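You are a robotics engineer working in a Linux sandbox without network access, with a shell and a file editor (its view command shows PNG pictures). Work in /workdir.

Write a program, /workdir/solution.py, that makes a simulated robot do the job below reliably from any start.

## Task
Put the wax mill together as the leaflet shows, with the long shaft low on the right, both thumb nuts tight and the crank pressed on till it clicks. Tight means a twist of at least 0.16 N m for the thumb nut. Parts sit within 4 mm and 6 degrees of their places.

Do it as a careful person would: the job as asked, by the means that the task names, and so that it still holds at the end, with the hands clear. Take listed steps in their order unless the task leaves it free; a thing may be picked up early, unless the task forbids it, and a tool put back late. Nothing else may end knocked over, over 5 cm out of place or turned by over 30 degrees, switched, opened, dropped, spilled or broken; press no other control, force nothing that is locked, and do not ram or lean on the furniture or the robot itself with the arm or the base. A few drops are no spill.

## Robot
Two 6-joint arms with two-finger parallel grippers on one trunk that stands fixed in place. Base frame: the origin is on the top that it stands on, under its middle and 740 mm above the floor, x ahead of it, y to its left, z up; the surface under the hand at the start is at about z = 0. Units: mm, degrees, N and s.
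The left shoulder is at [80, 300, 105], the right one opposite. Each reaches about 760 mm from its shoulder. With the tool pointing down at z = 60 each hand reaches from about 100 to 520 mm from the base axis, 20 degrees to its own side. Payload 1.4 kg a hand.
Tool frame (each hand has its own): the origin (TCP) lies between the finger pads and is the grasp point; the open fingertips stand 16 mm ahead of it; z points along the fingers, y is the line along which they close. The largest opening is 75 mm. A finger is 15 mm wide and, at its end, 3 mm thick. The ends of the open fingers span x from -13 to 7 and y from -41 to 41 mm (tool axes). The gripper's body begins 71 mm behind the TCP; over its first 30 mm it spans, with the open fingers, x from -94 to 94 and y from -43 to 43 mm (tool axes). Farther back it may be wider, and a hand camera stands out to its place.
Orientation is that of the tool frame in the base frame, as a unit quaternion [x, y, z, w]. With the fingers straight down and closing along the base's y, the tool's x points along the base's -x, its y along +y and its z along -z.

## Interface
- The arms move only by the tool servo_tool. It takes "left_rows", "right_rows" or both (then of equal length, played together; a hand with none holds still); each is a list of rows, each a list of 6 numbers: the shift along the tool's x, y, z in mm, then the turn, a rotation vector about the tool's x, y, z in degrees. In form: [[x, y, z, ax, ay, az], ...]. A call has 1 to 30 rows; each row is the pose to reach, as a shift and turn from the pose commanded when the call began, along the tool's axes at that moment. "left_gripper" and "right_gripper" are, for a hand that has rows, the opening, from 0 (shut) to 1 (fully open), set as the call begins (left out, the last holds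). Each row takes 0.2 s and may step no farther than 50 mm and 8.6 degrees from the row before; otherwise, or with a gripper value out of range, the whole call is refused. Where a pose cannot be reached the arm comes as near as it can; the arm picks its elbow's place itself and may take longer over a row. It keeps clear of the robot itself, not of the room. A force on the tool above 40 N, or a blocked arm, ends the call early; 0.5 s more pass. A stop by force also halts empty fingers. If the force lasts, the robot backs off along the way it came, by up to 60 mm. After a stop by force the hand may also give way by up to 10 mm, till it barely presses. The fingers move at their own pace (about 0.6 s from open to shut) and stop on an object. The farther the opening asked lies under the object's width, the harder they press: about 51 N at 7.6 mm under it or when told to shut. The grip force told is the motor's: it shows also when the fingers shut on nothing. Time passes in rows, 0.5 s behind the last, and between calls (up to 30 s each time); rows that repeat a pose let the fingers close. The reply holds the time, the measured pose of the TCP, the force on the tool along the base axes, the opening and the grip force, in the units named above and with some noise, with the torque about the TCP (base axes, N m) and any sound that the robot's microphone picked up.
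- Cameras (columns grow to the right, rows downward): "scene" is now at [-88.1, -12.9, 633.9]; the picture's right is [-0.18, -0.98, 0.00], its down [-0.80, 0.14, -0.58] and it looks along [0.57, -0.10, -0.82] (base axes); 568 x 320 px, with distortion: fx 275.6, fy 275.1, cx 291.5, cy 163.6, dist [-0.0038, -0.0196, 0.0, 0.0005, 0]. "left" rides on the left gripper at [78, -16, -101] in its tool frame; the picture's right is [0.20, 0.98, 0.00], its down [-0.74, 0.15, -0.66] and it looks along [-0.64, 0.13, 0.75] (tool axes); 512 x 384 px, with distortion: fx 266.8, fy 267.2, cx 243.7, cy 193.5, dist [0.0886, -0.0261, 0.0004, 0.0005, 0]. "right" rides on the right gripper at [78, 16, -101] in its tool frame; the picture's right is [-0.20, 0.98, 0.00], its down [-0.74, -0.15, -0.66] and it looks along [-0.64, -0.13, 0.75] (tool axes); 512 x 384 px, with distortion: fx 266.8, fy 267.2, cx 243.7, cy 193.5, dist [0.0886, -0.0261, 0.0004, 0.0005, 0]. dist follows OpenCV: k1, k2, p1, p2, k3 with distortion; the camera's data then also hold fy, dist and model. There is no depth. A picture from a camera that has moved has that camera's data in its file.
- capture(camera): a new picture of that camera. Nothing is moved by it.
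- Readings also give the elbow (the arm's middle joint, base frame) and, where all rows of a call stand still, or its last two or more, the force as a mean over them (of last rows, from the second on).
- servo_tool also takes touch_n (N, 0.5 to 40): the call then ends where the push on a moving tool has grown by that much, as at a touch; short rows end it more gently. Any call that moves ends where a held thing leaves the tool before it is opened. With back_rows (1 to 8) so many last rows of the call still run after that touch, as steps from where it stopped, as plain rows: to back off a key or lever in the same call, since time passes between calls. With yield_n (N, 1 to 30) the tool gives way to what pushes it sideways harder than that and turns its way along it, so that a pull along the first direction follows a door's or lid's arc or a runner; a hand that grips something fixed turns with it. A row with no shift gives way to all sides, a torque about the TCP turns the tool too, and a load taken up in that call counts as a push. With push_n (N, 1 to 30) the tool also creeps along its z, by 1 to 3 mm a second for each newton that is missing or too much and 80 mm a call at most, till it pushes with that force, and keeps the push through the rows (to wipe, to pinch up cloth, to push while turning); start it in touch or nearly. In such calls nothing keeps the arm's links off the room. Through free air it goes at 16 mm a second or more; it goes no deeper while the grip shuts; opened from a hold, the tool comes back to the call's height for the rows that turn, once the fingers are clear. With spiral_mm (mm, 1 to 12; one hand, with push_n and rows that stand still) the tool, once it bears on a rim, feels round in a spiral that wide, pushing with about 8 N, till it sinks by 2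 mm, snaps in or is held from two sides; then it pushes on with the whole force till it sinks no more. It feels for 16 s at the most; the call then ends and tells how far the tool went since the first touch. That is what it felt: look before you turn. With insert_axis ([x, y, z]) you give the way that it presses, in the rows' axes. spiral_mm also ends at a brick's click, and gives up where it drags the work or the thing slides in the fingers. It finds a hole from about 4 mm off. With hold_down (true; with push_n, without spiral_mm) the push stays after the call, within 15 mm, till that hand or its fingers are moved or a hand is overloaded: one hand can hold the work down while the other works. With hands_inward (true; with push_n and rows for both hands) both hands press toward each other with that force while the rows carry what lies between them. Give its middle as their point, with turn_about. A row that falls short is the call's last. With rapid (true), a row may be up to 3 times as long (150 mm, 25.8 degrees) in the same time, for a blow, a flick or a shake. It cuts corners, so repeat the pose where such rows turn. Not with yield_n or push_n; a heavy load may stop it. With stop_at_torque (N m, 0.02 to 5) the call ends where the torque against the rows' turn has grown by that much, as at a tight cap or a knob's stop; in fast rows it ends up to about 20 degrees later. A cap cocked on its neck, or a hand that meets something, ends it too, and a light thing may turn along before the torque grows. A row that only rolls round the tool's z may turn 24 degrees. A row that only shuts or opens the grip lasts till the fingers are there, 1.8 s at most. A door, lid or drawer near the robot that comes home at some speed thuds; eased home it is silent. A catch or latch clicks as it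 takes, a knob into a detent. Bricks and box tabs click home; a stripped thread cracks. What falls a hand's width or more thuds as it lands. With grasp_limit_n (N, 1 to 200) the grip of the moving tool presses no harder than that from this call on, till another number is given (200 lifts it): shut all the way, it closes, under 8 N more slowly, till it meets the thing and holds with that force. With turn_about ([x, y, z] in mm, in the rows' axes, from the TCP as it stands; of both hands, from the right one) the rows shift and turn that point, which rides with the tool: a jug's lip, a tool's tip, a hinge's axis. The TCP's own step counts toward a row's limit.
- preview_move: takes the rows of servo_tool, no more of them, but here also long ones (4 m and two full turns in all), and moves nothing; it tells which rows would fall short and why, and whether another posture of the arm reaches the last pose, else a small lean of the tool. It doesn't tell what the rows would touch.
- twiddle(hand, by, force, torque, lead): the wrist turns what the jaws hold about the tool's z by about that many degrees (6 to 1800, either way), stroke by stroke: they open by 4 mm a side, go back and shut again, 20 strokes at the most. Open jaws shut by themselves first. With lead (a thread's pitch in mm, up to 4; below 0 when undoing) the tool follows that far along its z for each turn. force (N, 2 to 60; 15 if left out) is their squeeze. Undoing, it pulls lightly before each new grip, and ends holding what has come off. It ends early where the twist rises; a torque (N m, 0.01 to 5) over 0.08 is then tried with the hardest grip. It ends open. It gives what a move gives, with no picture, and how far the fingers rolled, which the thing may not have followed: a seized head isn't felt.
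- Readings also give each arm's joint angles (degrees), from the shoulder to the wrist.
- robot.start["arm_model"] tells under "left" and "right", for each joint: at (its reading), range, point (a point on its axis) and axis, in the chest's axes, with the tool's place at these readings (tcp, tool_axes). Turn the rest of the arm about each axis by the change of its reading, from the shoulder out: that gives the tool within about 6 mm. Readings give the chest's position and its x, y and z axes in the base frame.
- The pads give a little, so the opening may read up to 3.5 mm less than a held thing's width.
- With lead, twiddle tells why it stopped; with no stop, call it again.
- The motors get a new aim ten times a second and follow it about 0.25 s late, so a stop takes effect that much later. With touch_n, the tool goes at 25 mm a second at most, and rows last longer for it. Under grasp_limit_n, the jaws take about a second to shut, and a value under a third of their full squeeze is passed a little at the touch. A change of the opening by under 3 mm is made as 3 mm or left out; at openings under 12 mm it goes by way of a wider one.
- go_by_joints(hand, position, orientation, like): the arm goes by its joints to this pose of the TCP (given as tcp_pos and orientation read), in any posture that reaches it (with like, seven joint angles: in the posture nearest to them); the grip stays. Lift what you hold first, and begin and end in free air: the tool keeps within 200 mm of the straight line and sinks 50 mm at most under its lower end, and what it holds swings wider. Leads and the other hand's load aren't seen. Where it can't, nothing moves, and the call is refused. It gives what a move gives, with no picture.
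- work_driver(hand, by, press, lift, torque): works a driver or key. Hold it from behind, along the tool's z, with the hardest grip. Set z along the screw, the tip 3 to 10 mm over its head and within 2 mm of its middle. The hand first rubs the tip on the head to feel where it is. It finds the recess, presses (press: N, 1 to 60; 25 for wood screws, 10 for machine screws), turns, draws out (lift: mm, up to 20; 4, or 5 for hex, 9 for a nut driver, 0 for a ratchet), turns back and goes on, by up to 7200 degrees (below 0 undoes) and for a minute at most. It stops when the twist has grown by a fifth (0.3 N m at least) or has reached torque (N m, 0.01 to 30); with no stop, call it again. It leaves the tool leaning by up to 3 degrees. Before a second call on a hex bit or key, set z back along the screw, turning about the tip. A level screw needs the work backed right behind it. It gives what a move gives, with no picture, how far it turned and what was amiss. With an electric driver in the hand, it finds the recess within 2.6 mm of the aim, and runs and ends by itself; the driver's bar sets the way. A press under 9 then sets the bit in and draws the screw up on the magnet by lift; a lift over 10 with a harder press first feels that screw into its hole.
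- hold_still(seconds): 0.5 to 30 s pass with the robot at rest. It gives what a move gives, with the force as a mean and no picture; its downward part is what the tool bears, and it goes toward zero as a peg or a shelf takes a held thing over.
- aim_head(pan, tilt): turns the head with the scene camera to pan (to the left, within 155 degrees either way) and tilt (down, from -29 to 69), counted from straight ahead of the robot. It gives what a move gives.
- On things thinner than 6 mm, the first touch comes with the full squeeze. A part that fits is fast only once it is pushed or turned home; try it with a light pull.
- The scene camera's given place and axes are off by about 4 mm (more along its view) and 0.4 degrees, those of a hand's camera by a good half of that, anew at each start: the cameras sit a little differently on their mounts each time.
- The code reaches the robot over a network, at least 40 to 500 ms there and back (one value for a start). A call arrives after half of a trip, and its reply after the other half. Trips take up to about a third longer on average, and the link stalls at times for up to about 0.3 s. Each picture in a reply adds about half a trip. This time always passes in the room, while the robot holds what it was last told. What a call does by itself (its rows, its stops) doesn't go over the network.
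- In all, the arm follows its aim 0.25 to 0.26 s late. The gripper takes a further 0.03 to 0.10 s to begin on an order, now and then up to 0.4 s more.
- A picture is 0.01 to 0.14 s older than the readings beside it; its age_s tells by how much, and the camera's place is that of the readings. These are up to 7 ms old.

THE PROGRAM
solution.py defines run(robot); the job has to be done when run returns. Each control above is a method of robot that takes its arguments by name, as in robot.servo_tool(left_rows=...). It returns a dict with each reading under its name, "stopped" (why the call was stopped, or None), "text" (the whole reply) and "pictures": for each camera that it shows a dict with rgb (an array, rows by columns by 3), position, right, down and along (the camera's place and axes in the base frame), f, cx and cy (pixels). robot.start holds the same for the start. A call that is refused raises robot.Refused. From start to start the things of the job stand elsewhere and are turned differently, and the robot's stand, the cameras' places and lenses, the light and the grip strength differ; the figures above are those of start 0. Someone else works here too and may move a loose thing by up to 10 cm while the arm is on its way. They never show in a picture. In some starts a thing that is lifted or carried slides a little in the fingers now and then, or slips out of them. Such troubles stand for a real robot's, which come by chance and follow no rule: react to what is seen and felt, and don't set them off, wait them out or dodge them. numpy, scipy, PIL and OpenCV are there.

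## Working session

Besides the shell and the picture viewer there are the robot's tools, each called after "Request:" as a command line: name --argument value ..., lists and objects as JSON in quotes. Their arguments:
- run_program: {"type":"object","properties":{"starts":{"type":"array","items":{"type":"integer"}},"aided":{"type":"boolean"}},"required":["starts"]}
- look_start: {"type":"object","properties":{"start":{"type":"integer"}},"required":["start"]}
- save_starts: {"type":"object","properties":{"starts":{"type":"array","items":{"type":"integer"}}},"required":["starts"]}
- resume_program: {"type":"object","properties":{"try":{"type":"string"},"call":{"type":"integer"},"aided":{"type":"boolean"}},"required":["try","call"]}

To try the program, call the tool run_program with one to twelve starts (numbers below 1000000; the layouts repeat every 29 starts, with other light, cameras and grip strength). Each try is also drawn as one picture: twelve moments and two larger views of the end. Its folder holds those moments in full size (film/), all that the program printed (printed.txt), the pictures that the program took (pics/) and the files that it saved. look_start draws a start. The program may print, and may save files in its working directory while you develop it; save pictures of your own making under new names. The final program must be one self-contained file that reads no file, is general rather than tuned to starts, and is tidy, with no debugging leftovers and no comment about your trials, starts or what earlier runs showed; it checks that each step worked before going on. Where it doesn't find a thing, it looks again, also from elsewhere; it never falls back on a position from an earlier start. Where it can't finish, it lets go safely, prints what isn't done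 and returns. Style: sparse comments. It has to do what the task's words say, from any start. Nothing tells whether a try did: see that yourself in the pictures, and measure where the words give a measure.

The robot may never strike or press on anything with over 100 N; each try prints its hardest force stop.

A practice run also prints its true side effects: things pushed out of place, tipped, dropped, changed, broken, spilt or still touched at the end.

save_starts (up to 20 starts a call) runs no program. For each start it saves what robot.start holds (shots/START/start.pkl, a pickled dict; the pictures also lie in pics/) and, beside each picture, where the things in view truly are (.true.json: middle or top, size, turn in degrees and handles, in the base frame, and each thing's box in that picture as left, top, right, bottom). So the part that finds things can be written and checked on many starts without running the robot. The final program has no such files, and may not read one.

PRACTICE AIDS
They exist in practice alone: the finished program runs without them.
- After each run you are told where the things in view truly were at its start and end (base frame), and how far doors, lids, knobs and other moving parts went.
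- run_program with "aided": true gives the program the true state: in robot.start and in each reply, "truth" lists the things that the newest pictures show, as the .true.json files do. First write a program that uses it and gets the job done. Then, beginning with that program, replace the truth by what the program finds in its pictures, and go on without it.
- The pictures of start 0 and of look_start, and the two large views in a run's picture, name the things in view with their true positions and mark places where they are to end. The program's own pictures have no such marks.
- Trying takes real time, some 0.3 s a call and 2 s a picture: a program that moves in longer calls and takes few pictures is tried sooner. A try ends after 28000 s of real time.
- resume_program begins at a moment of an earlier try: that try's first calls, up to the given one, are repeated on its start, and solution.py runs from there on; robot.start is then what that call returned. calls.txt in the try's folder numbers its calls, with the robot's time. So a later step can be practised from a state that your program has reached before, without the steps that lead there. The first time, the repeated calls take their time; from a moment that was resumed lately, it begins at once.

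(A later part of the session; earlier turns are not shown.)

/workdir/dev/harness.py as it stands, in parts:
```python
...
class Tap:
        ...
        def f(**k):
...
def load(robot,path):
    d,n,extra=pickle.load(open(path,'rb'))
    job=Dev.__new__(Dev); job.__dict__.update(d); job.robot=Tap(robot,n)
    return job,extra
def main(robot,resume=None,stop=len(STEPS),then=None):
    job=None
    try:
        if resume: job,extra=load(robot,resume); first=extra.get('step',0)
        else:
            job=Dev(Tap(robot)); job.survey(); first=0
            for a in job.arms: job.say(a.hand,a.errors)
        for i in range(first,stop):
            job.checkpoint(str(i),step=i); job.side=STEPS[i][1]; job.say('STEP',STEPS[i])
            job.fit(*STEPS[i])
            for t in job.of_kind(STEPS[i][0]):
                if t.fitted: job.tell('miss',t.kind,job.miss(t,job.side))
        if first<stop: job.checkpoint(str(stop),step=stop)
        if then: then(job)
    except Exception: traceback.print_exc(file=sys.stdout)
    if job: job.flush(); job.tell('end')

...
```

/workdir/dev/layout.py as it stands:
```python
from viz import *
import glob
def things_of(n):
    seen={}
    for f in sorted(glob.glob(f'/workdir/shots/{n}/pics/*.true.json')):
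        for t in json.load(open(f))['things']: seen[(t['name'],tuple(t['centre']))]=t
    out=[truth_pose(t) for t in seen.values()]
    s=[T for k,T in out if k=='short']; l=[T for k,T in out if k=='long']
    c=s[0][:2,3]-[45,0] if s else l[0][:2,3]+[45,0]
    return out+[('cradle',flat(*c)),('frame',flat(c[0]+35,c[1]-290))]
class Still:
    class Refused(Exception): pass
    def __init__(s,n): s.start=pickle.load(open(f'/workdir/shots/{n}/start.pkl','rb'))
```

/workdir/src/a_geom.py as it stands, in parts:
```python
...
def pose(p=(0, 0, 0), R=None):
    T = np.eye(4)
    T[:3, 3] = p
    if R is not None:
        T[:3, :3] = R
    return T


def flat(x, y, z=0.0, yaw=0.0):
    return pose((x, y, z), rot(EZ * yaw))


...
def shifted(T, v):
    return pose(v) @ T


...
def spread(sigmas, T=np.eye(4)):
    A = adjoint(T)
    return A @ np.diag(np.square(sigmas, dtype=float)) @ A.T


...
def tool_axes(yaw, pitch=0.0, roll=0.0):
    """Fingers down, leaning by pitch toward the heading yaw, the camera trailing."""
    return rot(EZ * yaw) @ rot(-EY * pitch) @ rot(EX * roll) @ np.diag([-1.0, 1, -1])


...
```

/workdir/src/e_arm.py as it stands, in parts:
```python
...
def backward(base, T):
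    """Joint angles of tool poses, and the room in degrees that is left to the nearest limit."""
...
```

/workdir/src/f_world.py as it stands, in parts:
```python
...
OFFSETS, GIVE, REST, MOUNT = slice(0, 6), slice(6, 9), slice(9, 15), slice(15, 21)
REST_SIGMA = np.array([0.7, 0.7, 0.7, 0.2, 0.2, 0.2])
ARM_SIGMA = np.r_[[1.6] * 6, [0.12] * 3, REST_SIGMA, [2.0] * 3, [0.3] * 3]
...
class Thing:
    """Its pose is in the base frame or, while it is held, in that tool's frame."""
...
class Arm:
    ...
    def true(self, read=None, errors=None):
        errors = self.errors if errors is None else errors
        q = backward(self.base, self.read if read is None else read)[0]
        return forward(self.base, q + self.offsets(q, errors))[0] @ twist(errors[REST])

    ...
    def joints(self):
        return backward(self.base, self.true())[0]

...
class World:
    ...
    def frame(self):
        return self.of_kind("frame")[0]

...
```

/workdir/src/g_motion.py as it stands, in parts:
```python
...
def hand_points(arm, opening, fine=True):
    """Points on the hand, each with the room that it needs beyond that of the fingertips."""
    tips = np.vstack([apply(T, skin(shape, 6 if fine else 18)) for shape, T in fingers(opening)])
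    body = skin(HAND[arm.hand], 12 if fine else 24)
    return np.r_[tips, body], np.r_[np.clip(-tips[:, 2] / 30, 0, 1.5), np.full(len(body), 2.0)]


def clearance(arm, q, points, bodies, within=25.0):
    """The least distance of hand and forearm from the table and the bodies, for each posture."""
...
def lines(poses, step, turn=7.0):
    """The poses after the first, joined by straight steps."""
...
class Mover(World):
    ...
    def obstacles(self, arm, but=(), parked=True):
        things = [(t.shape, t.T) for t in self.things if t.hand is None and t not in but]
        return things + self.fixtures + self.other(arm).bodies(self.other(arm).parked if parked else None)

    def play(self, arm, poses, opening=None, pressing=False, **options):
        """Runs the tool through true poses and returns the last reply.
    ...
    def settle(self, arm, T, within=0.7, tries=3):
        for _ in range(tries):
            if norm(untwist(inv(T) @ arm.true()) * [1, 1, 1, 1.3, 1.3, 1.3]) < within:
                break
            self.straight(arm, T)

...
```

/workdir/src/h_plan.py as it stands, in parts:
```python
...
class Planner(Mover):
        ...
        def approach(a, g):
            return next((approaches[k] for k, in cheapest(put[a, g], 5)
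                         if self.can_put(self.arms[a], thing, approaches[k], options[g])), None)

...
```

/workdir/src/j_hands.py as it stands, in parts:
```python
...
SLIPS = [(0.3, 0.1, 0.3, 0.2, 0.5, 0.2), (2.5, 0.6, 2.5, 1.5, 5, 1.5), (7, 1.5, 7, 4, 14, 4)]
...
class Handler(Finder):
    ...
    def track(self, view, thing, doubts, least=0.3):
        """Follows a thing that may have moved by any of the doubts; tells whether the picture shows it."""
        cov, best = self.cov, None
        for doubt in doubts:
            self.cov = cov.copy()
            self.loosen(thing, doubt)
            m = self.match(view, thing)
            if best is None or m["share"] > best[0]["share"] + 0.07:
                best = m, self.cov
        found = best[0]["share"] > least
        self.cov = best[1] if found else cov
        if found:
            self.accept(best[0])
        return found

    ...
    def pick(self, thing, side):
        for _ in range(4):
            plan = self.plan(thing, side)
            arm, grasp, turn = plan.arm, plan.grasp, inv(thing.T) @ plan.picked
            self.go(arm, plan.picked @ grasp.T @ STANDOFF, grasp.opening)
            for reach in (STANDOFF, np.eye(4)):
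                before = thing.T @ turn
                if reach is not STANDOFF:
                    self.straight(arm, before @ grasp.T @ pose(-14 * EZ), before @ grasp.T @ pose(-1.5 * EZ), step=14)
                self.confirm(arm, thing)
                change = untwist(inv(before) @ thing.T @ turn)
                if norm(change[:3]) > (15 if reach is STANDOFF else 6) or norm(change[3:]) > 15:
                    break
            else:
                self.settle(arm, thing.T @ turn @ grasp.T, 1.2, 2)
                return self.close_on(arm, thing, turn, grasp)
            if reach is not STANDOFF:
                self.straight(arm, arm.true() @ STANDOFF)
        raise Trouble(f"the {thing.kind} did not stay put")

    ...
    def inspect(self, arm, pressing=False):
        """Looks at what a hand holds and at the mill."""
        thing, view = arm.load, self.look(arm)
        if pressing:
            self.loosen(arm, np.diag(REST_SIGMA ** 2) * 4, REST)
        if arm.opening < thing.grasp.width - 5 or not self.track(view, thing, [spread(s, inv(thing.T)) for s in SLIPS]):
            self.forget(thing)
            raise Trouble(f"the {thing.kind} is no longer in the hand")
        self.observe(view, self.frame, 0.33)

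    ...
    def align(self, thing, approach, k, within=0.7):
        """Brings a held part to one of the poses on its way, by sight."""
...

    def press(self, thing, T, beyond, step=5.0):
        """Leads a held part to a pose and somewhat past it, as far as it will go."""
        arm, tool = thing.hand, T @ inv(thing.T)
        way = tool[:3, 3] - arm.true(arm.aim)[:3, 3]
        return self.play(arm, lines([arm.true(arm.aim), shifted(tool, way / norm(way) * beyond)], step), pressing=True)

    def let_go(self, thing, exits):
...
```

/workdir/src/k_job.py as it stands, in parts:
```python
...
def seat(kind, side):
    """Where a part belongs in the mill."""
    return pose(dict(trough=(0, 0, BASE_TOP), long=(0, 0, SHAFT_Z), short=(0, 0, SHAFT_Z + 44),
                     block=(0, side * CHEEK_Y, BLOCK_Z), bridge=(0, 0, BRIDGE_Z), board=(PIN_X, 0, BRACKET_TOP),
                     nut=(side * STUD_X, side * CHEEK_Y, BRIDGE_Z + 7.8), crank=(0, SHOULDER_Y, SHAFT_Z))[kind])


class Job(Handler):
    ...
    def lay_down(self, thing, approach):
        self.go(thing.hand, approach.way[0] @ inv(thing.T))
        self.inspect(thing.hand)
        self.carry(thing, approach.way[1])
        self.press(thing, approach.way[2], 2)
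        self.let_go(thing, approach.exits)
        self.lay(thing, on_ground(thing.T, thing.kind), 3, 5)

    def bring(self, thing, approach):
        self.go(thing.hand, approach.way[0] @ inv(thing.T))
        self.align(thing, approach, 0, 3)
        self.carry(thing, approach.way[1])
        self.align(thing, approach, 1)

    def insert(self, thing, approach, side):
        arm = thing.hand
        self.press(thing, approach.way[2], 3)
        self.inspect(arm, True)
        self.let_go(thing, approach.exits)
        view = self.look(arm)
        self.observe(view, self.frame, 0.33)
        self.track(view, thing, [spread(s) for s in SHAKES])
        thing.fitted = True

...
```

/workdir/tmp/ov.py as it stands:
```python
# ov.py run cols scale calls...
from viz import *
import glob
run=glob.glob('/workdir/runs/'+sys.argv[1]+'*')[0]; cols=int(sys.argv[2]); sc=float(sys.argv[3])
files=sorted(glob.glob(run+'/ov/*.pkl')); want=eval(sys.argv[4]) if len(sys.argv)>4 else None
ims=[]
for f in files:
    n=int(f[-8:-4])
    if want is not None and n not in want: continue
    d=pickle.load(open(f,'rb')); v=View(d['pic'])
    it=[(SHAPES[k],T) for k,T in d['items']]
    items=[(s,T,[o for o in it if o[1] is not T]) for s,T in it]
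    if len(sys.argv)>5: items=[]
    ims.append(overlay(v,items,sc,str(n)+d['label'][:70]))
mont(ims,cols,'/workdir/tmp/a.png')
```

Request:
run_program --starts '[0,2]'

```text
start 0: the program ran to its end; ended at 73 s after 34 calls; force stops 0; side effects: wm trough is still touched; picture: runs/010_start0/film.png
truly, at the start (base frame, mm): copper trough middle [485.0, 151.0, 23.0], turned 81.0 degrees; long shaft roller middle [268.0, 225.0, 30.0], turned 90.0 degrees; short shaft roller middle [358.0, 240.0, 30.0], turned -90.0 degrees; bearing block middle [258.0, -195.0, 15.0], turned -16.0 degrees; bearing block middle [189.0, 30.0, 15.0], turned 56.0 degrees; bridge plate middle [447.0, -315.0, 14.0], turned 89.0 degrees; feed board middle [451.0, -98.0, 6.0], turned -106.0 degrees; thumb nut middle [344.0, -466.0, 9.0], turned -66.0 degrees; mill crank middle [311.0, -293.0, 13.0], turned -27.0 degrees; leaflet middle [634.0, -271.0, 133.0], turned -95.0 degrees
truly, at the end (base frame, mm): copper trough middle [347.0, -50.0, 48.0], turned 91.0 degrees; long shaft roller middle [268.0, 225.0, 30.0], turned 90.0 degrees; short shaft roller middle [358.0, 240.0, 30.0], turned -90.0 degrees; bearing block middle [258.0, -195.0, 15.0], turned -16.0 degrees; bearing block middle [189.0, 30.0, 15.0], turned 56.0 degrees; bridge plate middle [447.0, -315.0, 14.0], turned 89.0 degrees; feed board middle [451.0, -98.0, 6.0], turned -106.0 degrees; thumb nut middle [344.0, -466.0, 9.0], turned -66.0 degrees; thumb nut middle [260.0, -481.0, 9.0], turned -122.0 degrees; mill crank middle [311.0, -293.0, 13.0], turned -27.0 degrees; leaflet middle [634.0, -271.0, 133.0], turned -95.0 degrees
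Traceback (most recent call last):
  File "/workdir/dev/harness.py", line 83, in main
    job.fit(*STEPS[i])
    ~~~~~~~^^^^^^^^^^^
  File "/workdir/src/k_job.py", line 61, in fit
    self.bring(thing, approach)
    ~~~~~~~~~~^^^^^^^^^^^^^^^^^
  File "/workdir/src/k_job.py", line 43, in bring
    self.align(thing, approach, 1)
    ~~~~~~~~~~^^^^^^^^^^^^^^^^^^^^
  File "/workdir/src/j_hands.py", line 126, in align
    self.inspect(arm)
    ~~~~~~~~~~~~^^^^^
  File "/workdir/dev/harness.py", line 65, in inspect
    t=arm.load; r=super().inspect(arm,*a,**k); P=inv(s.frame.T)@s.place(t)
                  ~~~~~~~~~~~~~~~^^^^^^^^^^^^
  File "/workdir/src/j_hands.py", line 116, in inspect
    raise Trouble(f"the {thing.kind} is no longer in the hand")
g_motion.Trouble: the trough is no longer in the hand
[34 73s] end

start 2: the program ran to its end; ended at 70 s after 32 calls; force stops 0; side effects: wm trough is still touched; picture: runs/010_start2/film.png
truly, at the start (base frame, mm): copper trough middle [484.0, 143.0, 23.0], turned 6.0 degrees; long shaft roller middle [268.0, 325.0, 30.0], turned 90.0 degrees; short shaft roller middle [358.0, 340.0, 30.0], turned -90.0 degrees; bearing block middle [163.0, -45.0, 15.0], turned 34.0 degrees; bridge plate middle [440.0, -223.0, 14.0], turned 84.0 degrees; feed board middle [207.0, 85.0, 6.0], turned -114.0 degrees; thumb nut middle [159.0, -271.0, 9.0], turned 71.0 degrees; mill crank middle [276.0, -176.0, 13.0], turned 24.0 degrees; leaflet middle [631.0, -143.0, 133.0], turned -89.0 degrees
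truly, at the end (base frame, mm): copper trough middle [346.0, 48.0, 45.0], turned -90.0 degrees; long shaft roller middle [268.0, 325.0, 30.0], turned 90.0 degrees; short shaft roller middle [358.0, 340.0, 30.0], turned -90.0 degrees; bearing block middle [461.0, -35.0, 15.0], turned 8.0 degrees; bearing block middle [163.0, -45.0, 15.0], turned 34.0 degrees; bridge plate middle [440.0, -223.0, 14.0], turned 84.0 degrees; feed board middle [207.0, 85.0, 6.0], turned -114.0 degrees; thumb nut middle [159.0, -271.0, 9.0], turned 71.0 degrees; thumb nut middle [233.0, -442.0, 9.0], turned 106.0 degrees; mill crank middle [276.0, -176.0, 13.0], turned 24.0 degrees; leaflet middle [631.0, -143.0, 133.0], turned -89.0 degrees
Traceback (most recent call last):
  File "/workdir/dev/harness.py", line 83, in main
    job.fit(*STEPS[i])
    ~~~~~~~^^^^^^^^^^^
  File "/workdir/src/k_job.py", line 61, in fit
    self.bring(thing, approach)
    ~~~~~~~~~~^^^^^^^^^^^^^^^^^
  File "/workdir/src/k_job.py", line 43, in bring
    self.align(thing, approach, 1)
    ~~~~~~~~~~^^^^^^^^^^^^^^^^^^^^
  File "/workdir/src/j_hands.py", line 126, in align
    self.inspect(arm)
    ~~~~~~~~~~~~^^^^^
  File "/workdir/dev/harness.py", line 65, in inspect
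    t=arm.load; r=super().inspect(arm,*a,**k); P=inv(s.frame.T)@s.place(t)
                  ~~~~~~~~~~~~~~~^^^^^^^^^^^^
  File "/workdir/src/j_hands.py", line 116, in inspect
    raise Trouble(f"the {thing.kind} is no longer in the hand")
g_motion.Trouble: the trough is no longer in the hand
[32 70s] end
```

```bash
cd /workdir; for s in 0 2; do sed -n '/STEP/,$p' runs/010_start$s/log.txt; done; sed -n '19,$p' runs/010_start0/calls.log | sed 's/left joints.*//; s/right joints.*//' | grep -v capture; ./py tmp/ov.py 010_start0 3 1.2 "range(19,40)"
```

```text
[17 39s] STEP ('trough', 1)
[17 39s] plan trough left w 3 pad [-27.5   0.   37. ] pitch 25 final
    20 l frame sh0.80 len715 d[-3.6 -2.3 -3.   0.5  0.9 -0.1] sd[0.7 0.7 0.5 0.3 0.2 0.2]
    20 l trough sh0.63 len1224 d[-0.5  3.3 -3.2  0.4 -0.5 -0.1] sd[0.2 0.4 0.3 0.2 0.2 0.2]
    22 l frame sh0.80 len612 d[-0.3 -0.   1.2 -0.1 -0.1 -0. ] sd[0.5 0.5 0.3 0.2 0.1 0.2]
    22 l trough sh0.57 len1572 d[ 0.1  1.  -0.3  0.   0.   0. ] sd[0.2 0.2 0.2 0.1 0.1 0.1]
    27 l trough sh0.61 len1452 d[-0.7  0.8 -0.2  0.1 -0.3  0. ] sd[0.2 0.2 0.2 0.1 0.2 0.2]
    27 l frame sh0.75 len960 d[-0.2 -0.5  0.5 -0.  -0.1 -0. ] sd[0.4 0.4 0.3 0.2 0.1 0.2]
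[27 57s] held trough at [133.8 199.6  26.7] miss [ 0.2  0.  -9.5] open 2.6 F [-0.4  0.6 -3.2]
[27 57s] plan trough left w 3 pad [-27.3  -0.4  37.5] pitch 25 final
    30 l trough sh0.60 len1500 d[-0.1  0.1 -0.1  0.1  0.1 -0.1] sd[0.2 0.2 0.2 0.1 0.2 0.1]
    30 l frame sh0.73 len1200 d[ 0.2  0.3  2.9 -0.7 -0.3  0.3] sd[0.4 0.5 0.3 0.1 0.1 0.2]
[30 67s] held trough at [-136.     0.8   17.9] miss [ 1.1 -3.7 -0.5] open 2.6 F [ 1.2 -4.1 -0.8]
    32 l trough sh0.59 len1494 d[-0.  0.  0. -0.  0. -0.] sd[0.2 0.2 0.2 0.1 0.2 0.1]
    32 l frame sh0.73 len1260 d[ 0.1  0.7 -0.3 -0.1  0.1  0.1] sd[0.3 0.5 0.2 0.1 0.1 0.2]
[32 69s] held trough at [-133.9    0.3   20.3] miss [ 0.1 -4.   0.1] open 2.6 F [-0.2  1.1 -2.1]
[34 73s] end
[17 39s] STEP ('trough', 1)
[17 39s] plan trough left w 3 pad [-27.5   0.   37. ] pitch 25 final
    20 l frame sh0.83 len378 d[-1.4  2.8 -3.2  0.3  0.6 -0. ] sd[1.1 0.8 2.4 0.2 0.3 0.3]
    20 l trough sh0.70 len968 d[ 0.6 -0.5 -3.7 -0.  -0.1  0.7] sd[0.2 0.6 0.5 0.2 0.2 0.2]
    22 l frame sh0.79 len42 d[-0.2  0.1 -0.5  0.  -0.2 -0. ] sd[0.5 0.8 1.1 0.2 0.2 0.3]
    22 l trough sh0.69 len1554 d[ 0.1 -0.5 -0.3 -0.4 -0.2 -0. ] sd[0.2 0.2 0.2 0.1 0.1 0.1]
    26 l trough sh0.65 len1416 d[-1.  -0.4  0.3 -0.2 -0.1 -0.1] sd[0.2 0.2 0.2 0.1 0.2 0.2]
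[26 54s] held trough at [135.4  94.2  27.2] miss [  0.2   0.3 -83.7] open 2.5 F [ 1.  -0.3  0.2]
[26 54s] plan trough left w 3 pad [-27.1   0.4  36. ] pitch 25 final
    28 l trough sh0.61 len1536 d[-0.2  0.4  0.1  0.2  0.  -0. ] sd[0.2 0.2 0.2 0.1 0.2 0.1]
    28 l frame sh0.72 len1278 d[-1.2  1.2  0.7 -0.4 -0.1  0.4] sd[0.4 0.5 0.3 0.1 0.1 0.2]
[28 64s] held trough at [-133.6    3.6   19.2] miss [ 0.5 -3.9 -0.8] open 2.5 F [0.4 0.  0.5]
    30 l trough sh0.61 len1524 d[-0.  -0.  -0.  -0.1  0.   0. ] sd[0.2 0.2 0.2 0.1 0.2 0.1]
    30 l frame sh0.70 len1320 d[-0.9 -1.   0.5 -0.  -0.1 -0.1] sd[0.4 0.5 0.2 0.1 0.1 0.2]
[30 66s] held trough at [-135.2    0.    19.7] miss [-0.2 -4.2  0.2] open 2.5 F [ 0.5 -0.8  0. ]
[32 70s] end
19 47.5 servo_tool left_rows=18 left_gripper=0.36 | [460.8, 183.9, 97.2] F[-5.2, 1.1, -2.4] M[0.05, -0.01, 0.01] o27.2 g0 
21 50.3 servo_tool left_rows=5 | [457.5, 159.5, 47.8] F[5.0, -0.2, 0.4] M[-0.05, 0.02, -0.05] o27.2 g0 
23 52.7 servo_tool left_rows=1 | [457.0, 160.2, 45.0] F[5.3, -1.3, 0.1] M[0.03, 0.01, -0.05] o27.2 g0 
24 53.7 servo_tool left_rows=1 | [456.4, 158.9, 46.1] F[3.0, -0.3, -0.1] M[0.0, 0.0, 0.0] o27.2 g0 
25 55.3 servo_tool left_rows=1 left_gripper=0.0 | [456.8, 159.6, 46.4] F[-0.8, -0.1, 0.0] M[-0.02, 0.01, -0.03] o2.6 g52 
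26 56.7 servo_tool left_rows=3 | [455.1, 159.4, 74.2] F[-0.4, 0.6, -3.2] M[0.0, 0.04, 0.04] o2.6 g52 
28 66.1 servo_tool left_rows=30 | [179.5, -43.0, 74.5] F[-0.3, -0.7, -0.3] M[0.08, 0.08, -0.06] o2.6 g51 
29 67.2 servo_tool left_rows=1 | [184.6, -41.8, 65.8] F[1.2, -4.1, -0.8] M[0.07, 0.06, -0.08] o2.6 g51 
31 69.0 servo_tool left_rows=1 | [186.4, -41.5, 67.9] F[-0.2, 1.1, -2.1] M[-0.03, 0.04, 0.0] o2.6 g51 
33 72.9 servo_tool left_rows=12 | [319.9, -42.6, 69.7] F[-2.9, 2.1, -2.3] M[0.01, 0.05, 0.01] o2.6 g51 
```

View /workdir/tmp/a.png

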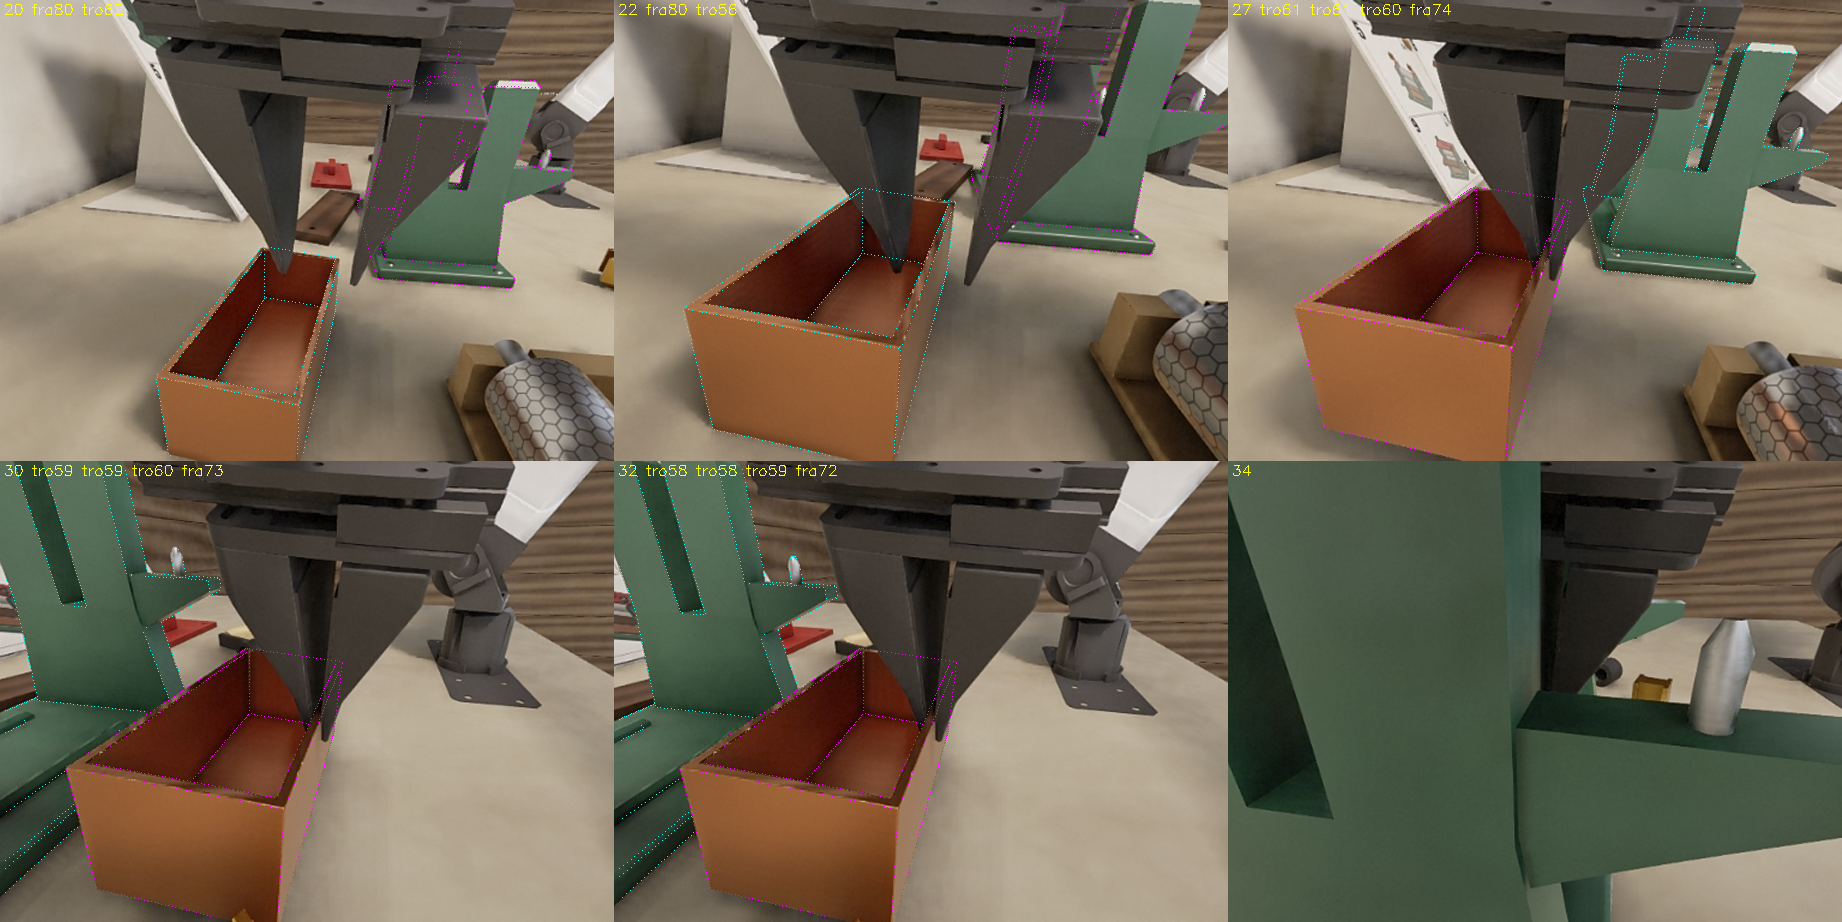

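```bash
cd /workdir; python3 - <<'E'
p='src/j_hands.py'; s=open(p).read()
s=s.replace('''tells whether the picture shows it."""
        cov, best = self.cov, None''','''tells whether it is there, or None if hidden."""
        cov, best = self.cov, None''')
s=s.replace('''        found = best[0]["share"] > least
''','''        found = bool(best[0]["share"] > least) if best[0]["length"] > 50 else None
''')
s=s.replace('''        if arm.opening < thing.grasp.width - 5 or not self.track(view, thing, [spread(s, inv(thing.T)) for s in SLIPS]):''','''        slips = [spread(s, inv(thing.T)) for s in SLIPS]
        if arm.opening < thing.grasp.width - 5 or self.track(view, thing, slips) is False:''')
s=s.replace("self.settle(arm, thing.T @ turn @ grasp.T, 1.2, 2)","self.settle(arm, thing.T @ turn @ grasp.T, 1.5, 1)")
s=s.replace('''    def press(self, thing, T, beyond, step=5.0):
        """Leads a held part to a pose and somewhat past it, as far as it will go."""
        arm, tool = thing.hand, T @ inv(thing.T)
        way = tool[:3, 3] - arm.true(arm.aim)[:3, 3]
        return self.play(arm, lines([arm.true(arm.aim), shifted(tool, way / norm(way) * beyond)], step), pressing=True)
''','''    def press(self, thing, T, shifts, step=5.0):
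        """Leads a held part through shifts from a pose, as far as it will go."""
        arm, tool = thing.hand, T @ inv(thing.T)
        stops = [arm.true(arm.aim)] + [shifted(tool, self.frame.T[:3, :3] @ v) for v in shifts]
        return self.play(arm, lines(stops, step), pressing=True)
''')
open(p,'w').write(s)
p='src/k_job.py'; s=open(p).read()
s=s.replace("self.press(thing, approach.way[2], 2)","self.press(thing, approach.way[2], [-2 * EZ])")
s=s.replace('''        self.press(thing, approach.way[2], 3)
''','''        sway = [(0, 0, -3)]
        if thing.kind == "trough":
            sway += [(4, 0, -3), (4, 0, -3), (-4, 0, -3), (-4, 0, -3), (0, 0, -3)]
        self.press(thing, approach.way[2], sway)
''')
s=s.replace("self.align(thing, approach, 0, 3)","self.align(thing, approach, 0, 1.5 if thing.kind == \"trough\" else 3)")
open(p,'w').write(s)
p='src/f_world.py'; s=open(p).read()
s=s.replace("REST_SIGMA = np.array([0.7, 0.7, 0.7, 0.2, 0.2, 0.2])","REST_SIGMA = np.array([1.2, 1.2, 1.2, 0.3, 0.3, 0.3])")
open(p,'w').write(s)
p='dev/harness.py'; s=open(p).read()
s=s.replace("    except Exception: traceback.print_exc(file=sys.stdout)","""    except Trouble as e: print('TROUBLE',e,[f.name for f in traceback.extract_tb(e.__traceback__)][1:])
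    except Exception: traceback.print_exc(file=sys.stdout,limit=-3)""")
s+='''
def which(robot,*paths):
    """the checkpoint whose readings match those that the program starts with"""
    def err(p):
        d=pickle.load(open(p,'rb'))[0]
        return sum(norm(a.read[:3,3]-robot.start[a.hand+'_tcp_pos']) for a in d['arms'])
    ps=[q for p in paths for q in glob.glob('/workdir/runs/'+p)]
    p=min(ps,key=err); print('resume',p[14:],round(err(p),1)); return p
'''
open(p,'w').write(s)
E
cat > solution.py <<'E'
import sys; sys.path.insert(0,'/workdir/dev')
from harness import *
def run(robot): main(robot,which(robot,'010*/ck_0.pkl'),stop=6)
E
```

```text
(no output)
```

Request:
resume_program --try "010_start0" --call 17

```text
start 0: the program ran to its end; ended at 116 s after 46 calls; force stops 0; side effects: wm drive is still touched; picture: runs/011_start0/film.png
truly, at the start (base frame, mm): copper trough middle [485.0, 151.0, 23.0], turned 81.0 degrees; long shaft roller middle [268.0, 225.0, 30.0], turned 90.0 degrees; short shaft roller middle [358.0, 240.0, 30.0], turned -90.0 degrees; bearing block middle [258.0, -195.0, 15.0], turned -16.0 degrees; bearing block middle [189.0, 30.0, 15.0], turned 56.0 degrees; bridge plate middle [447.0, -315.0, 14.0], turned 89.0 degrees; feed board middle [451.0, -98.0, 6.0], turned -106.0 degrees; thumb nut middle [344.0, -466.0, 9.0], turned -66.0 degrees; mill crank middle [311.0, -293.0, 13.0], turned -27.0 degrees; leaflet middle [634.0, -271.0, 133.0], turned -95.0 degrees
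truly, at the end (base frame, mm): long shaft roller middle [348.0, -65.0, 90.0], turned 0.0 degrees; bearing block middle [258.0, -195.0, 15.0], turned -16.0 degrees; bearing block middle [189.0, 30.0, 15.0], turned 56.0 degrees; bridge plate middle [447.0, -315.0, 14.0], turned 89.0 degrees; feed board middle [451.0, -98.0, 6.0], turned -106.0 degrees; thumb nut middle [344.0, -466.0, 9.0], turned -66.0 degrees; thumb nut middle [260.0, -481.0, 9.0], turned -122.0 degrees; mill crank middle [311.0, -293.0, 13.0], turned -27.0 degrees; leaflet middle [634.0, -271.0, 133.0], turned -95.0 degrees
resume 010_start0/ck_0.pkl 0.5
[43 85s] miss trough [-0.3 -3.3  0.2  0.6  0.5  1.2]
TROUBLE the long is no longer in the hand ['fit', 'insert', 'inspect', 'inspect']
[63 116s] end
```

```bash
cd /workdir; cat > tmp/show.sh <<'E'
#!/bin/bash
# show.sh run from to : merged log and calls
r=$(ls -d /workdir/runs/$1* | head -1)
( grep -v capture $r/calls.log | sed 's/left joints.*//; s/right joints.*//; s/servo_tool //; s/^\([0-9]*\) /\1 0 C /'; sed 's/^ *\[*\([0-9]*\) /\1 1 /' $r/log.txt ) | sort -s -n -k1,1 -k2,2 | awk -v a=$2 -v b=$3 '$1>=a && $1<=b {$2=""; print}' | grep -v "${4:-XXXX}" | cut -c1-190
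E
chmod +x tmp/show.sh; tmp/show.sh 011 30 70; ./py tmp/ov.py 011_start0 4 0.9 "range(36,70)"; head -3 runs/011_start0/calls.txt; tail -1 runs/011_start0/calls.txt
```

```text
30  C 68.3 left_rows=1 | [186.2, -40.9, 64.1] F[-0.7, -0.3, -1.7] M[0.01, 0.07, 0.01] o2.6 g51
31  l trough sh0.63 len1494 d[-0. 0. 0. -0. -0. -0.] sd[0.2 0.2 0.2 0.1 0.2 0.1]
31  l frame sh0.73 len1230 d[ 0.1 0.1 0.3 -0.1 -0. 0. ] sd[0.4 0.6 0.3 0.1 0.1 0.2]
31  68s] held trough at [-135. -0.2 20. ] miss [ 0.5 -3.9 -0.3] open 2.6 F [-0.7 -0.3 -1.7]
32  C 72.3 left_rows=12 | [321.5, -39.7, 66.2] F[-2.1, 2.3, -1.8] M[0.0, 0.04, 0.05] o2.6 g51
33  l frame sh0.76 len2616 d[-2. -1.3 1.3 0.2 0.1 -0.3] sd[0.2 0.2 0.2 0.1 0.1 0.1]
33  72s] held trough at [ 2.8 1.8 22.7] miss [-1.2 -4.1 1.1] open 2.6 F [-2.1 2.3 -1.8]
34  C 74.0 left_rows=1 | [319.1, -42.3, 65.8] F[-3.1, 3.2, -1.3] M[0.0, 0.09, 0.06] o2.6 g51
35  l frame sh0.77 len2568 d[-0.2 -0.5 0.4 -0. -0. -0.1] sd[0.2 0.2 0.2 0.1 0.1 0.1]
35  74s] held trough at [ 0.4 -0.4 21.9] miss [-0.2 -4.1 -0.1] open 2.6 F [-3.1 3.2 -1.3]
36  C 75.7 left_rows=1 | [318.2, -41.5, 64.5] F[0.0, 0.9, -1.6] M[0.0, 0.04, -0.06] o2.6 g51
37  l frame sh0.77 len2562 d[-0.5 -0.3 -0. -0. -0. -0. ] sd[0.1 0.2 0.1 0.1 0.1 0.1]
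37  76s] held trough at [-0.2 0.7 20.6] miss [ 0. -4.1 -0.1] open 2.6 F [ 0. 0.9 -1.6]
38  C 79.0 left_rows=9 | [319.7, -43.2, 55.0] F[-2.9, 3.4, 1.5] M[-0.1, -0.05, -0.02] o2.6 g51
39  l frame sh0.75 len2424 d[ 0.7 1. -0.5 0.1 0.1 0.1] sd[0.2 0.3 0.2 0.2 0.1 0.1]
39  79s] held trough at [ 1. -2.2 12.3] miss [-0.4 -4.9 -0.2] open 2.6 F [-2.9 3.4 1.5]
40  C 80.6 left_rows=1 | [319.1, -44.0, 55.7] F[0.9, -0.1, 2.7] M[0.1, 0.11, -0.04] o2.6 g51
41  C 81.8 left_rows=1 left_gripper=0.14666666666666667 | [319.7, -43.4, 55.1] F[-0.9, 1.1, 0.3] M[-0.01, 0.01, -0.01] o10.5 g0
42  C 84.8 left_rows=11 | [195.4, -41.5, 81.8] F[1.0, -3.2, 0.7] M[0.01, 0.03, -0.04] o10.5 g0
43  l frame sh0.68 len2304 d[-0.1 0.3 1.6 -0.3 -0. 0.1] sd[0.3 0.5 0.3 0.2 0.2 0.2]
43  l trough sh0.84 len332 d[-1. -0.2 -2.8 1. 5.5 1.3] sd[2.4 2.3 1.1 1.2 0.5 2.3]
43  85s] miss trough [-0.3 -3.3 0.2 0.6 0.5 1.2]
43  85s] CHECKPOINT 1
43  85s] STEP ('long', 1)
43  85s] plan long left w 44 pad [ 0. 0. -4.] pitch 20 final
44  C 89.3 left_rows=12 left_gripper=0.9066666666666666 | [260.6, 260.9, 87.2] F[2.6, 0.3, 0.6] M[0.07, 0.0, -0.01] o68.0 g0
45  l frame sh0.76 len378 d[-4.1 1.1 -5.3 0.4 0.5 -0.3] sd[0.5 1.1 0.6 0.2 0.3 0.2]
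45  l long sh0.75 len607 d[ 8.3 -3.2 -1.6 -0.1 -0.1 -0. ] sd[0.1 0.4 0.4 0.1 0.3 0.1]
46  C 91.7 left_rows=5 | [265.3, 241.5, 37.0] F[0.8, 0.2, 1.8] M[-0.05, 0.06, 0.0] o68.0 g0
47  l frame sh0.86 len214 d[-1. 0.2 0.4 -0.1 0. -0.1] sd[0.4 1.1 0.5 0.2 0.2 0.2]
47  l long sh0.71 len992 d[ 0.6 -0.9 -0.3 0. -0. 0. ] sd[0.1 0.2 0.2 0.1 0.3 0.1]
48  C 93.3 left_rows=1 | [266.8, 242.3, 34.2] F[-1.2, 0.0, 0.4] M[-0.02, 0.02, 0.0] o68.0 g0
49  C 95.0 left_rows=1 left_gripper=0.0 | [267.4, 242.2, 34.2] F[0.1, -0.2, 0.5] M[-0.02, 0.0, -0.01] o43.4 g51
50  C 96.3 left_rows=3 | [265.2, 243.4, 61.8] F[0.6, 0.7, -7.3] M[-0.05, 0.04, 0.02] o43.4 g51
51  l long sh0.64 len1012 d[-0.2 0.2 -0. 0.1 0. 0.2] sd[0.1 0.2 0.2 0.1 0.9 0.1]
51  l frame sh0.76 len148 d[-0.3 0.6 -1.1 0. 0.1 0. ] sd[0.4 1.1 0.5 0.1 0.3 0.2]
51  96s] held long at [-82.9 289.6 56.1] miss [ 0.3 -0. 0.1] open 43.4 F [ 0.6 0.7 -7.3]
51  96s] plan long left w 44 pad [ 0.1 -0.1 -4.3] pitch 20 final
52  C 102.9 left_rows=20 | [343.7, -39.9, 192.7] F[-1.0, 3.4, -6.6] M[-0.04, 0.12, -0.04] o43.4 g51
53  l long sh0.65 len997 d[-0.1 0. 0.1 -0.1 0. -0. ] sd[0.1 0.2 0.2 0.1 0.9 0.1]
53  l frame sh0.77 len1248 d[-0. -0.1 0.8 -0.2 -0.1 0.3] sd[0.3 0.5 0.5 0.1 0.1 0.1]
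53  103s] held long at [ -6.8 3.6 189.1] miss [ 2. 0. -1.3] open 43.4 F [-1. 3.4 -6.6]
54  C 104.9 left_rows=2 | [350.6, -44.3, 205.7] F[-0.6, 2.5, -7.4] M[-0.03, 0.03, -0.03] o43.4 g51
55  l long sh0.64 len998 d[0. 0. 0.1 0. 0. 0. ] sd[0.1 0.2 0.2 0.2 0.8 0.1]
55  l frame sh0.77 len1092 d[ 0.5 0.4 -0.1 -0. -0. 0.1] sd[0.3 0.5 0.4 0.1 0.1 0.1]
55  105s] held long at [ -0.6 -1. 202.4] miss [ 0.3 0. -0.5] open 43.4 F [-0.6 2.5 -7.4]
56  C 107.0 left_rows=3 | [352.6, -44.9, 180.1] F[1.6, -4.1, -3.9] M[0.13, 0.09, -0.08] o43.4 g51
57  l long sh0.61 len986 d[-0. -0. -0.1 0. 0.1 -0. ] sd[0.1 0.2 0.2 0.2 0.8 0.1]
57  l frame sh0.74 len1494 d[ 0.4 0.8 -0.1 -0. 0. 0.2] sd[0.2 0.3 0.2 0.1 0.1 0.1]
57  107s] held long at [ 1. -1.9 177. ] miss [-0. 0. -0.] open 43.4 F [ 1.6 -4.1 -3.9]
58  C 108.8 left_rows=1 | [351.9, -42.6, 176.2] F[0.7, -2.1, -5.0] M[0.04, 0.03, -0.01] o43.4 g51
59  l long sh0.57 len981 d[-0. -0. -0.1 -0. 0. -0. ] sd[0.1 0.2 0.2 0.1 0.8 0.1]
59  l frame sh0.72 len1650 d[ 0.3 0.2 0.3 -0. 0. 0. ] sd[0.2 0.2 0.1 0.1 0.1 0.1]
59  109s] held long at [ 0.1 0.2 172.8] miss [ 0.2 0. -0.1] open 43.4 F [ 0.7 -2.1 -5. ]
60  C 110.5 left_rows=1 | [351.7, -43.3, 177.8] F[0.6, -2.1, -4.8] M[0.01, 0.08, -0.01] o43.4 g51
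61  l long sh0.60 len969 d[-0. -0. 0.1 -0. 0. -0. ] sd[0.1 0.2 0.2 0.2 0.8 0.1]
61  l frame sh0.74 len1626 d[-0.8 -0.3 -0.1 0. 0. -0. ] sd[0.2 0.2 0.1 0.1 0.1 0.1]
61  110s] held long at [ 0.3 -0.2 174.5] miss [ 0. 0. -0.] open 43.4 F [ 0.6 -2.1 -4.8]
62  C 115.9 left_rows=19 | [354.1, -44.7, 89.5] F[-8.0, 1.0, -0.7] M[0.18, -0.04, 0.23] o43.4 g51
63  116s] end
1 2.8 s servo_tool
2 5.6 s servo_tool
3 6.9 s aim_head
63 116.2 s capture
```

View /workdir/tmp/a.png

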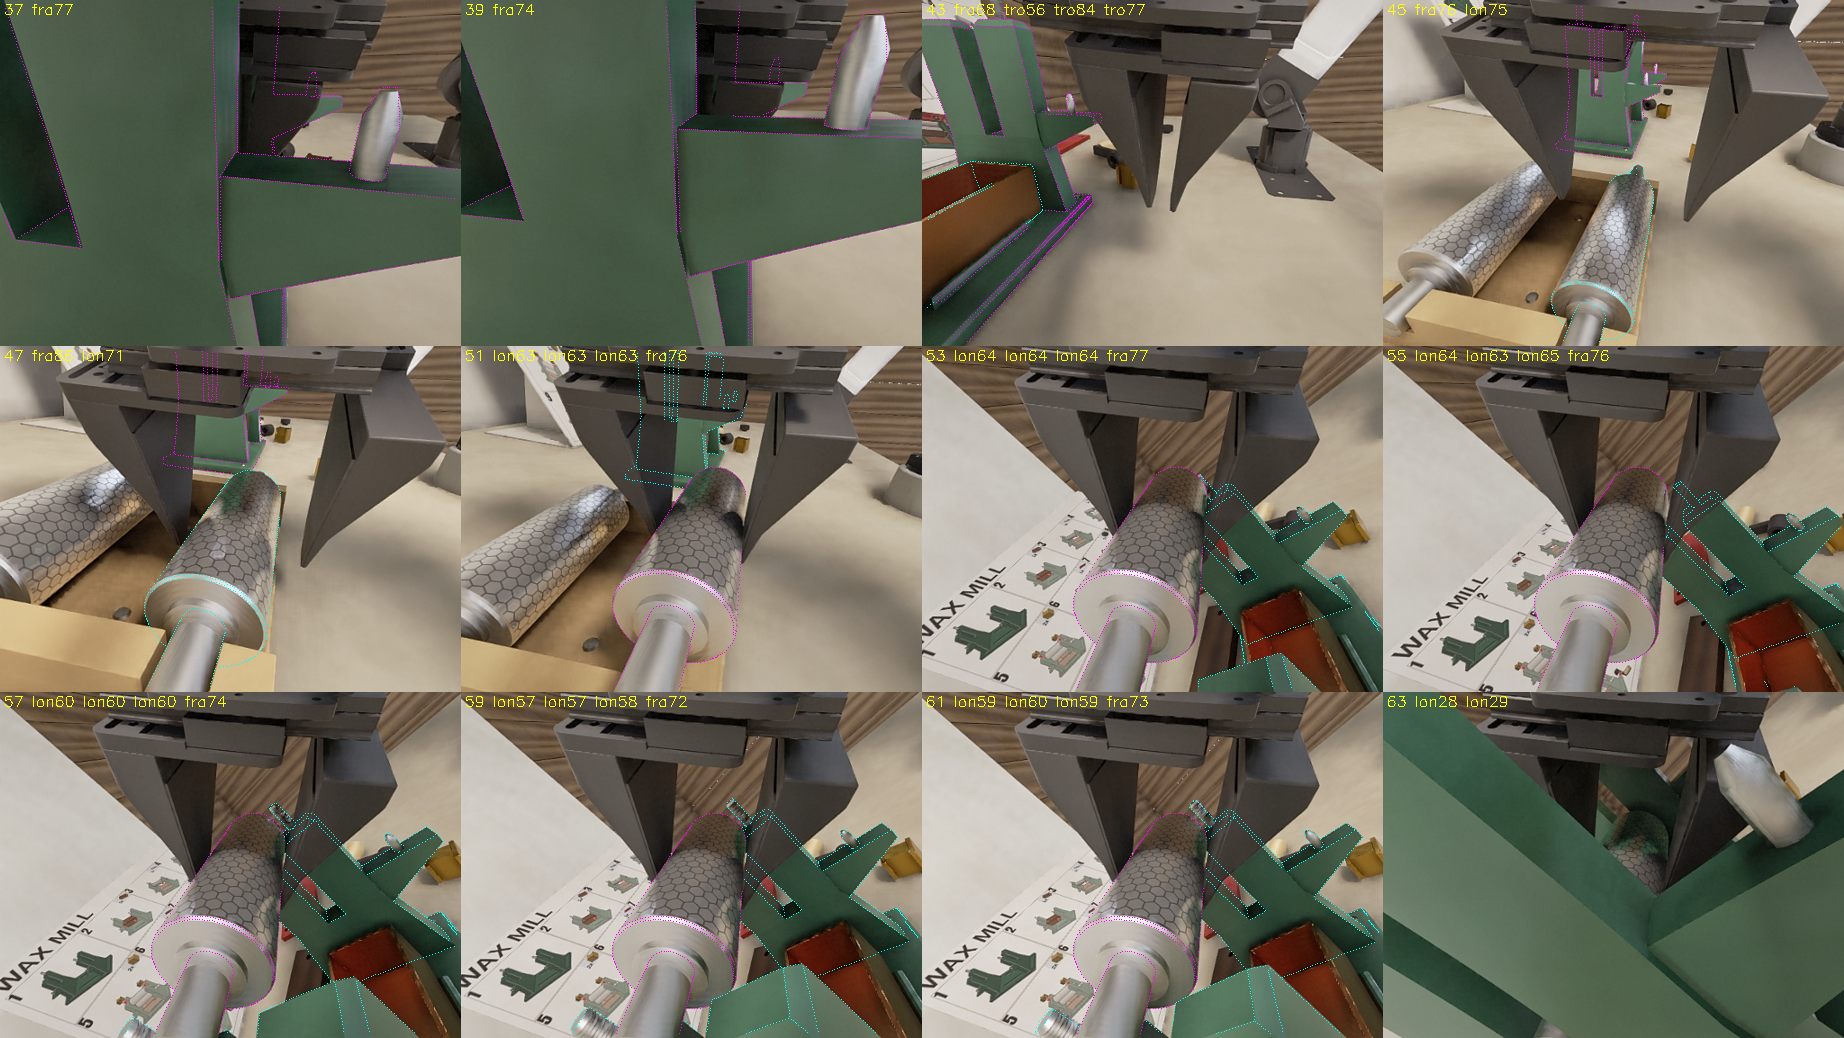

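```bash
cd /workdir; ls -l --time-style=full-iso runs/011_start0/ov runs/011_start0/*.* | awk '{print substr($7,1,8),$9}' | sed 's/runs.*\///' | tr '\n' ' '; echo; ls -l --time-style=full-iso runs/010_start0/ov | awk '{print substr($7,1,8),$9}' | tr '\n' ' '; ps aux --sort=-%cpu | head -5; du -sh runs/011_start0; df -h /workdir | tail -1
```

```text
17:35:55 calls.log 00:00:00 calls.txt 17:26:19 ck_0.pkl 17:32:00 ck_1.pkl 00:00:00 film.png 17:35:55 log.txt 17:35:55 printed.txt 17:24:35 solution.py       17:27:24 0020.pkl 17:28:01 0022.pkl 17:29:30 0026.pkl 17:29:44 0029.pkl 17:30:19 0031.pkl 17:30:33 0033.pkl 17:30:48 0035.pkl 17:31:18 0037.pkl 17:32:00 0039.pkl 17:32:00 0043.pkl 17:32:48 0045.pkl 17:33:20 0047.pkl 17:34:13 0051.pkl 17:34:26 0053.pkl 17:34:42 0055.pkl 17:34:59 0057.pkl 17:35:11 0059.pkl 17:35:55 0061.pkl 17:35:55 0063.pkl 
  17:19:47 0004.pkl 17:19:57 0006.pkl 17:20:11 0008.pkl 17:20:32 0010.pkl 17:20:43 0013.pkl 17:20:55 0015.pkl 17:20:55 0017.pkl 17:21:23 0020.pkl 17:21:42 0022.pkl 17:22:18 0027.pkl 17:22:24 0030.pkl 17:22:40 0032.pkl 17:22:40 0034.pkl USER       PID %CPU %MEM    VSZ   RSS TTY      STAT START   TIME COMMAND
root         1  0.2  0.3  65008 13056 ?        S<Ll 15:40   0:16 /process_api --firecracker-init --addr 0.0.0.0:2024 --max-ws-buffer-size 32768 --block-local-connections --log-vsock-port 5002 --control-vsock-port 5001 --listen-vsock-port 2024 --tcp-readiness-only --auth-required
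root      2857  0.1  0.0      0     0 ?        I    17:35   0:00 [kdamond.0]
root      1893  0.0  0.0      0     0 ?        I    16:42   0:00 [kworker/0:0-virtio_vsock]
25M	runs/011_start0
/dev/vda        252G  1.7G   80G   3% /
```

```bash
cd /workdir; cat > tmp/t5.py <<'E'
from layout import *
from k_job import *
W=Job(Still(0))
for fx,fy in [(348,-50),(348,0),(348,100),(298,100),(298,-100)]:
    W.things=[]; F=flat(fx,fy); W.lay(Thing('frame',F),F,1,1); W.lay(Thing('bridge',F),F@seat('bridge',1),1,1)
    for side in (1,-1):
        s='%d,%d side%2d'%(fx,fy,side)
        for arm in W.arms:
            s+=' |'+arm.hand[0]
            for pitch in (10,15,20,25,30,40,50):
                th=np.arange(-180,180,5); N=F@seat('nut',side)@pose(4*EZ)
                T=np.array([N@pose((0,0,13.5),tool_axes(t,pitch))@pose(-8*EZ) for t in th])
                q,room=backward(arm.base,T); ok=(room>2)&(clearance(arm,q,hand_points(arm,42),W.obstacles(arm))>1)
                s+=' %d:%3d'%(pitch,5*ok.sum())
        print(s)
E
./py tmp/t5.py
```

```text
348,-50 side 1 |l 10:  0 15:  0 20: 60 25:100 30:115 40:130 50:140 |r 10:  0 15:  0 20:  0 25: 75 30:100 40:125 50:135
348,-50 side-1 |l 10:  0 15:  0 20:  0 25:  0 30:  0 40: 90 50:120 |r 10:  0 15:105 20:125 25:130 30:135 40:140 50:140
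348,0 side 1 |l 10:  0 15: 20 20: 95 25:115 30:125 40:135 50:140 |r 10:  0 15:  0 20:  0 25:  0 30: 45 40:105 50:125
348,0 side-1 |l 10:  0 15:  0 20:  0 25: 60 30: 95 40:125 50:135 |r 10:  0 15: 85 20:115 25:125 30:135 40:140 50:140
348,100 side 1 |l 10:  0 15: 90 20:120 25:130 30:135 40:140 50:140 |r 10:  0 15:  0 20:  0 25:  0 30:  0 40:  0 50: 70
348,100 side-1 |l 10:  0 15: 45 20:100 25:115 30:125 40:135 50:140 |r 10:  0 15:  0 20: 55 25: 95 30:115 40:130 50:140
298,100 side 1 |l 10: 55 15:110 20:125 25:135 30:135 40:140 50:135 |r 10:  0 15:  0 20:  0 25:  0 30:  0 40: 35 50: 95
298,100 side-1 |l 10:  0 15: 90 20:115 25:130 30:135 40:140 50:140 |r 10:  0 15:  0 20: 90 25:110 30:125 40:135 50:140
298,-100 side 1 |l 10:  0 15:  0 20: 60 25:100 30:115 40:130 50:140 |r 10:  0 15: 50 20:100 25:120 30:130 40:135 50:140
298,-100 side-1 |l 10:  0 15:  0 20:  0 25:  0 30:  0 40: 75 50:105 |r 10: 65 15:110 20:125 25:130 30:130 40:130 50:125
```

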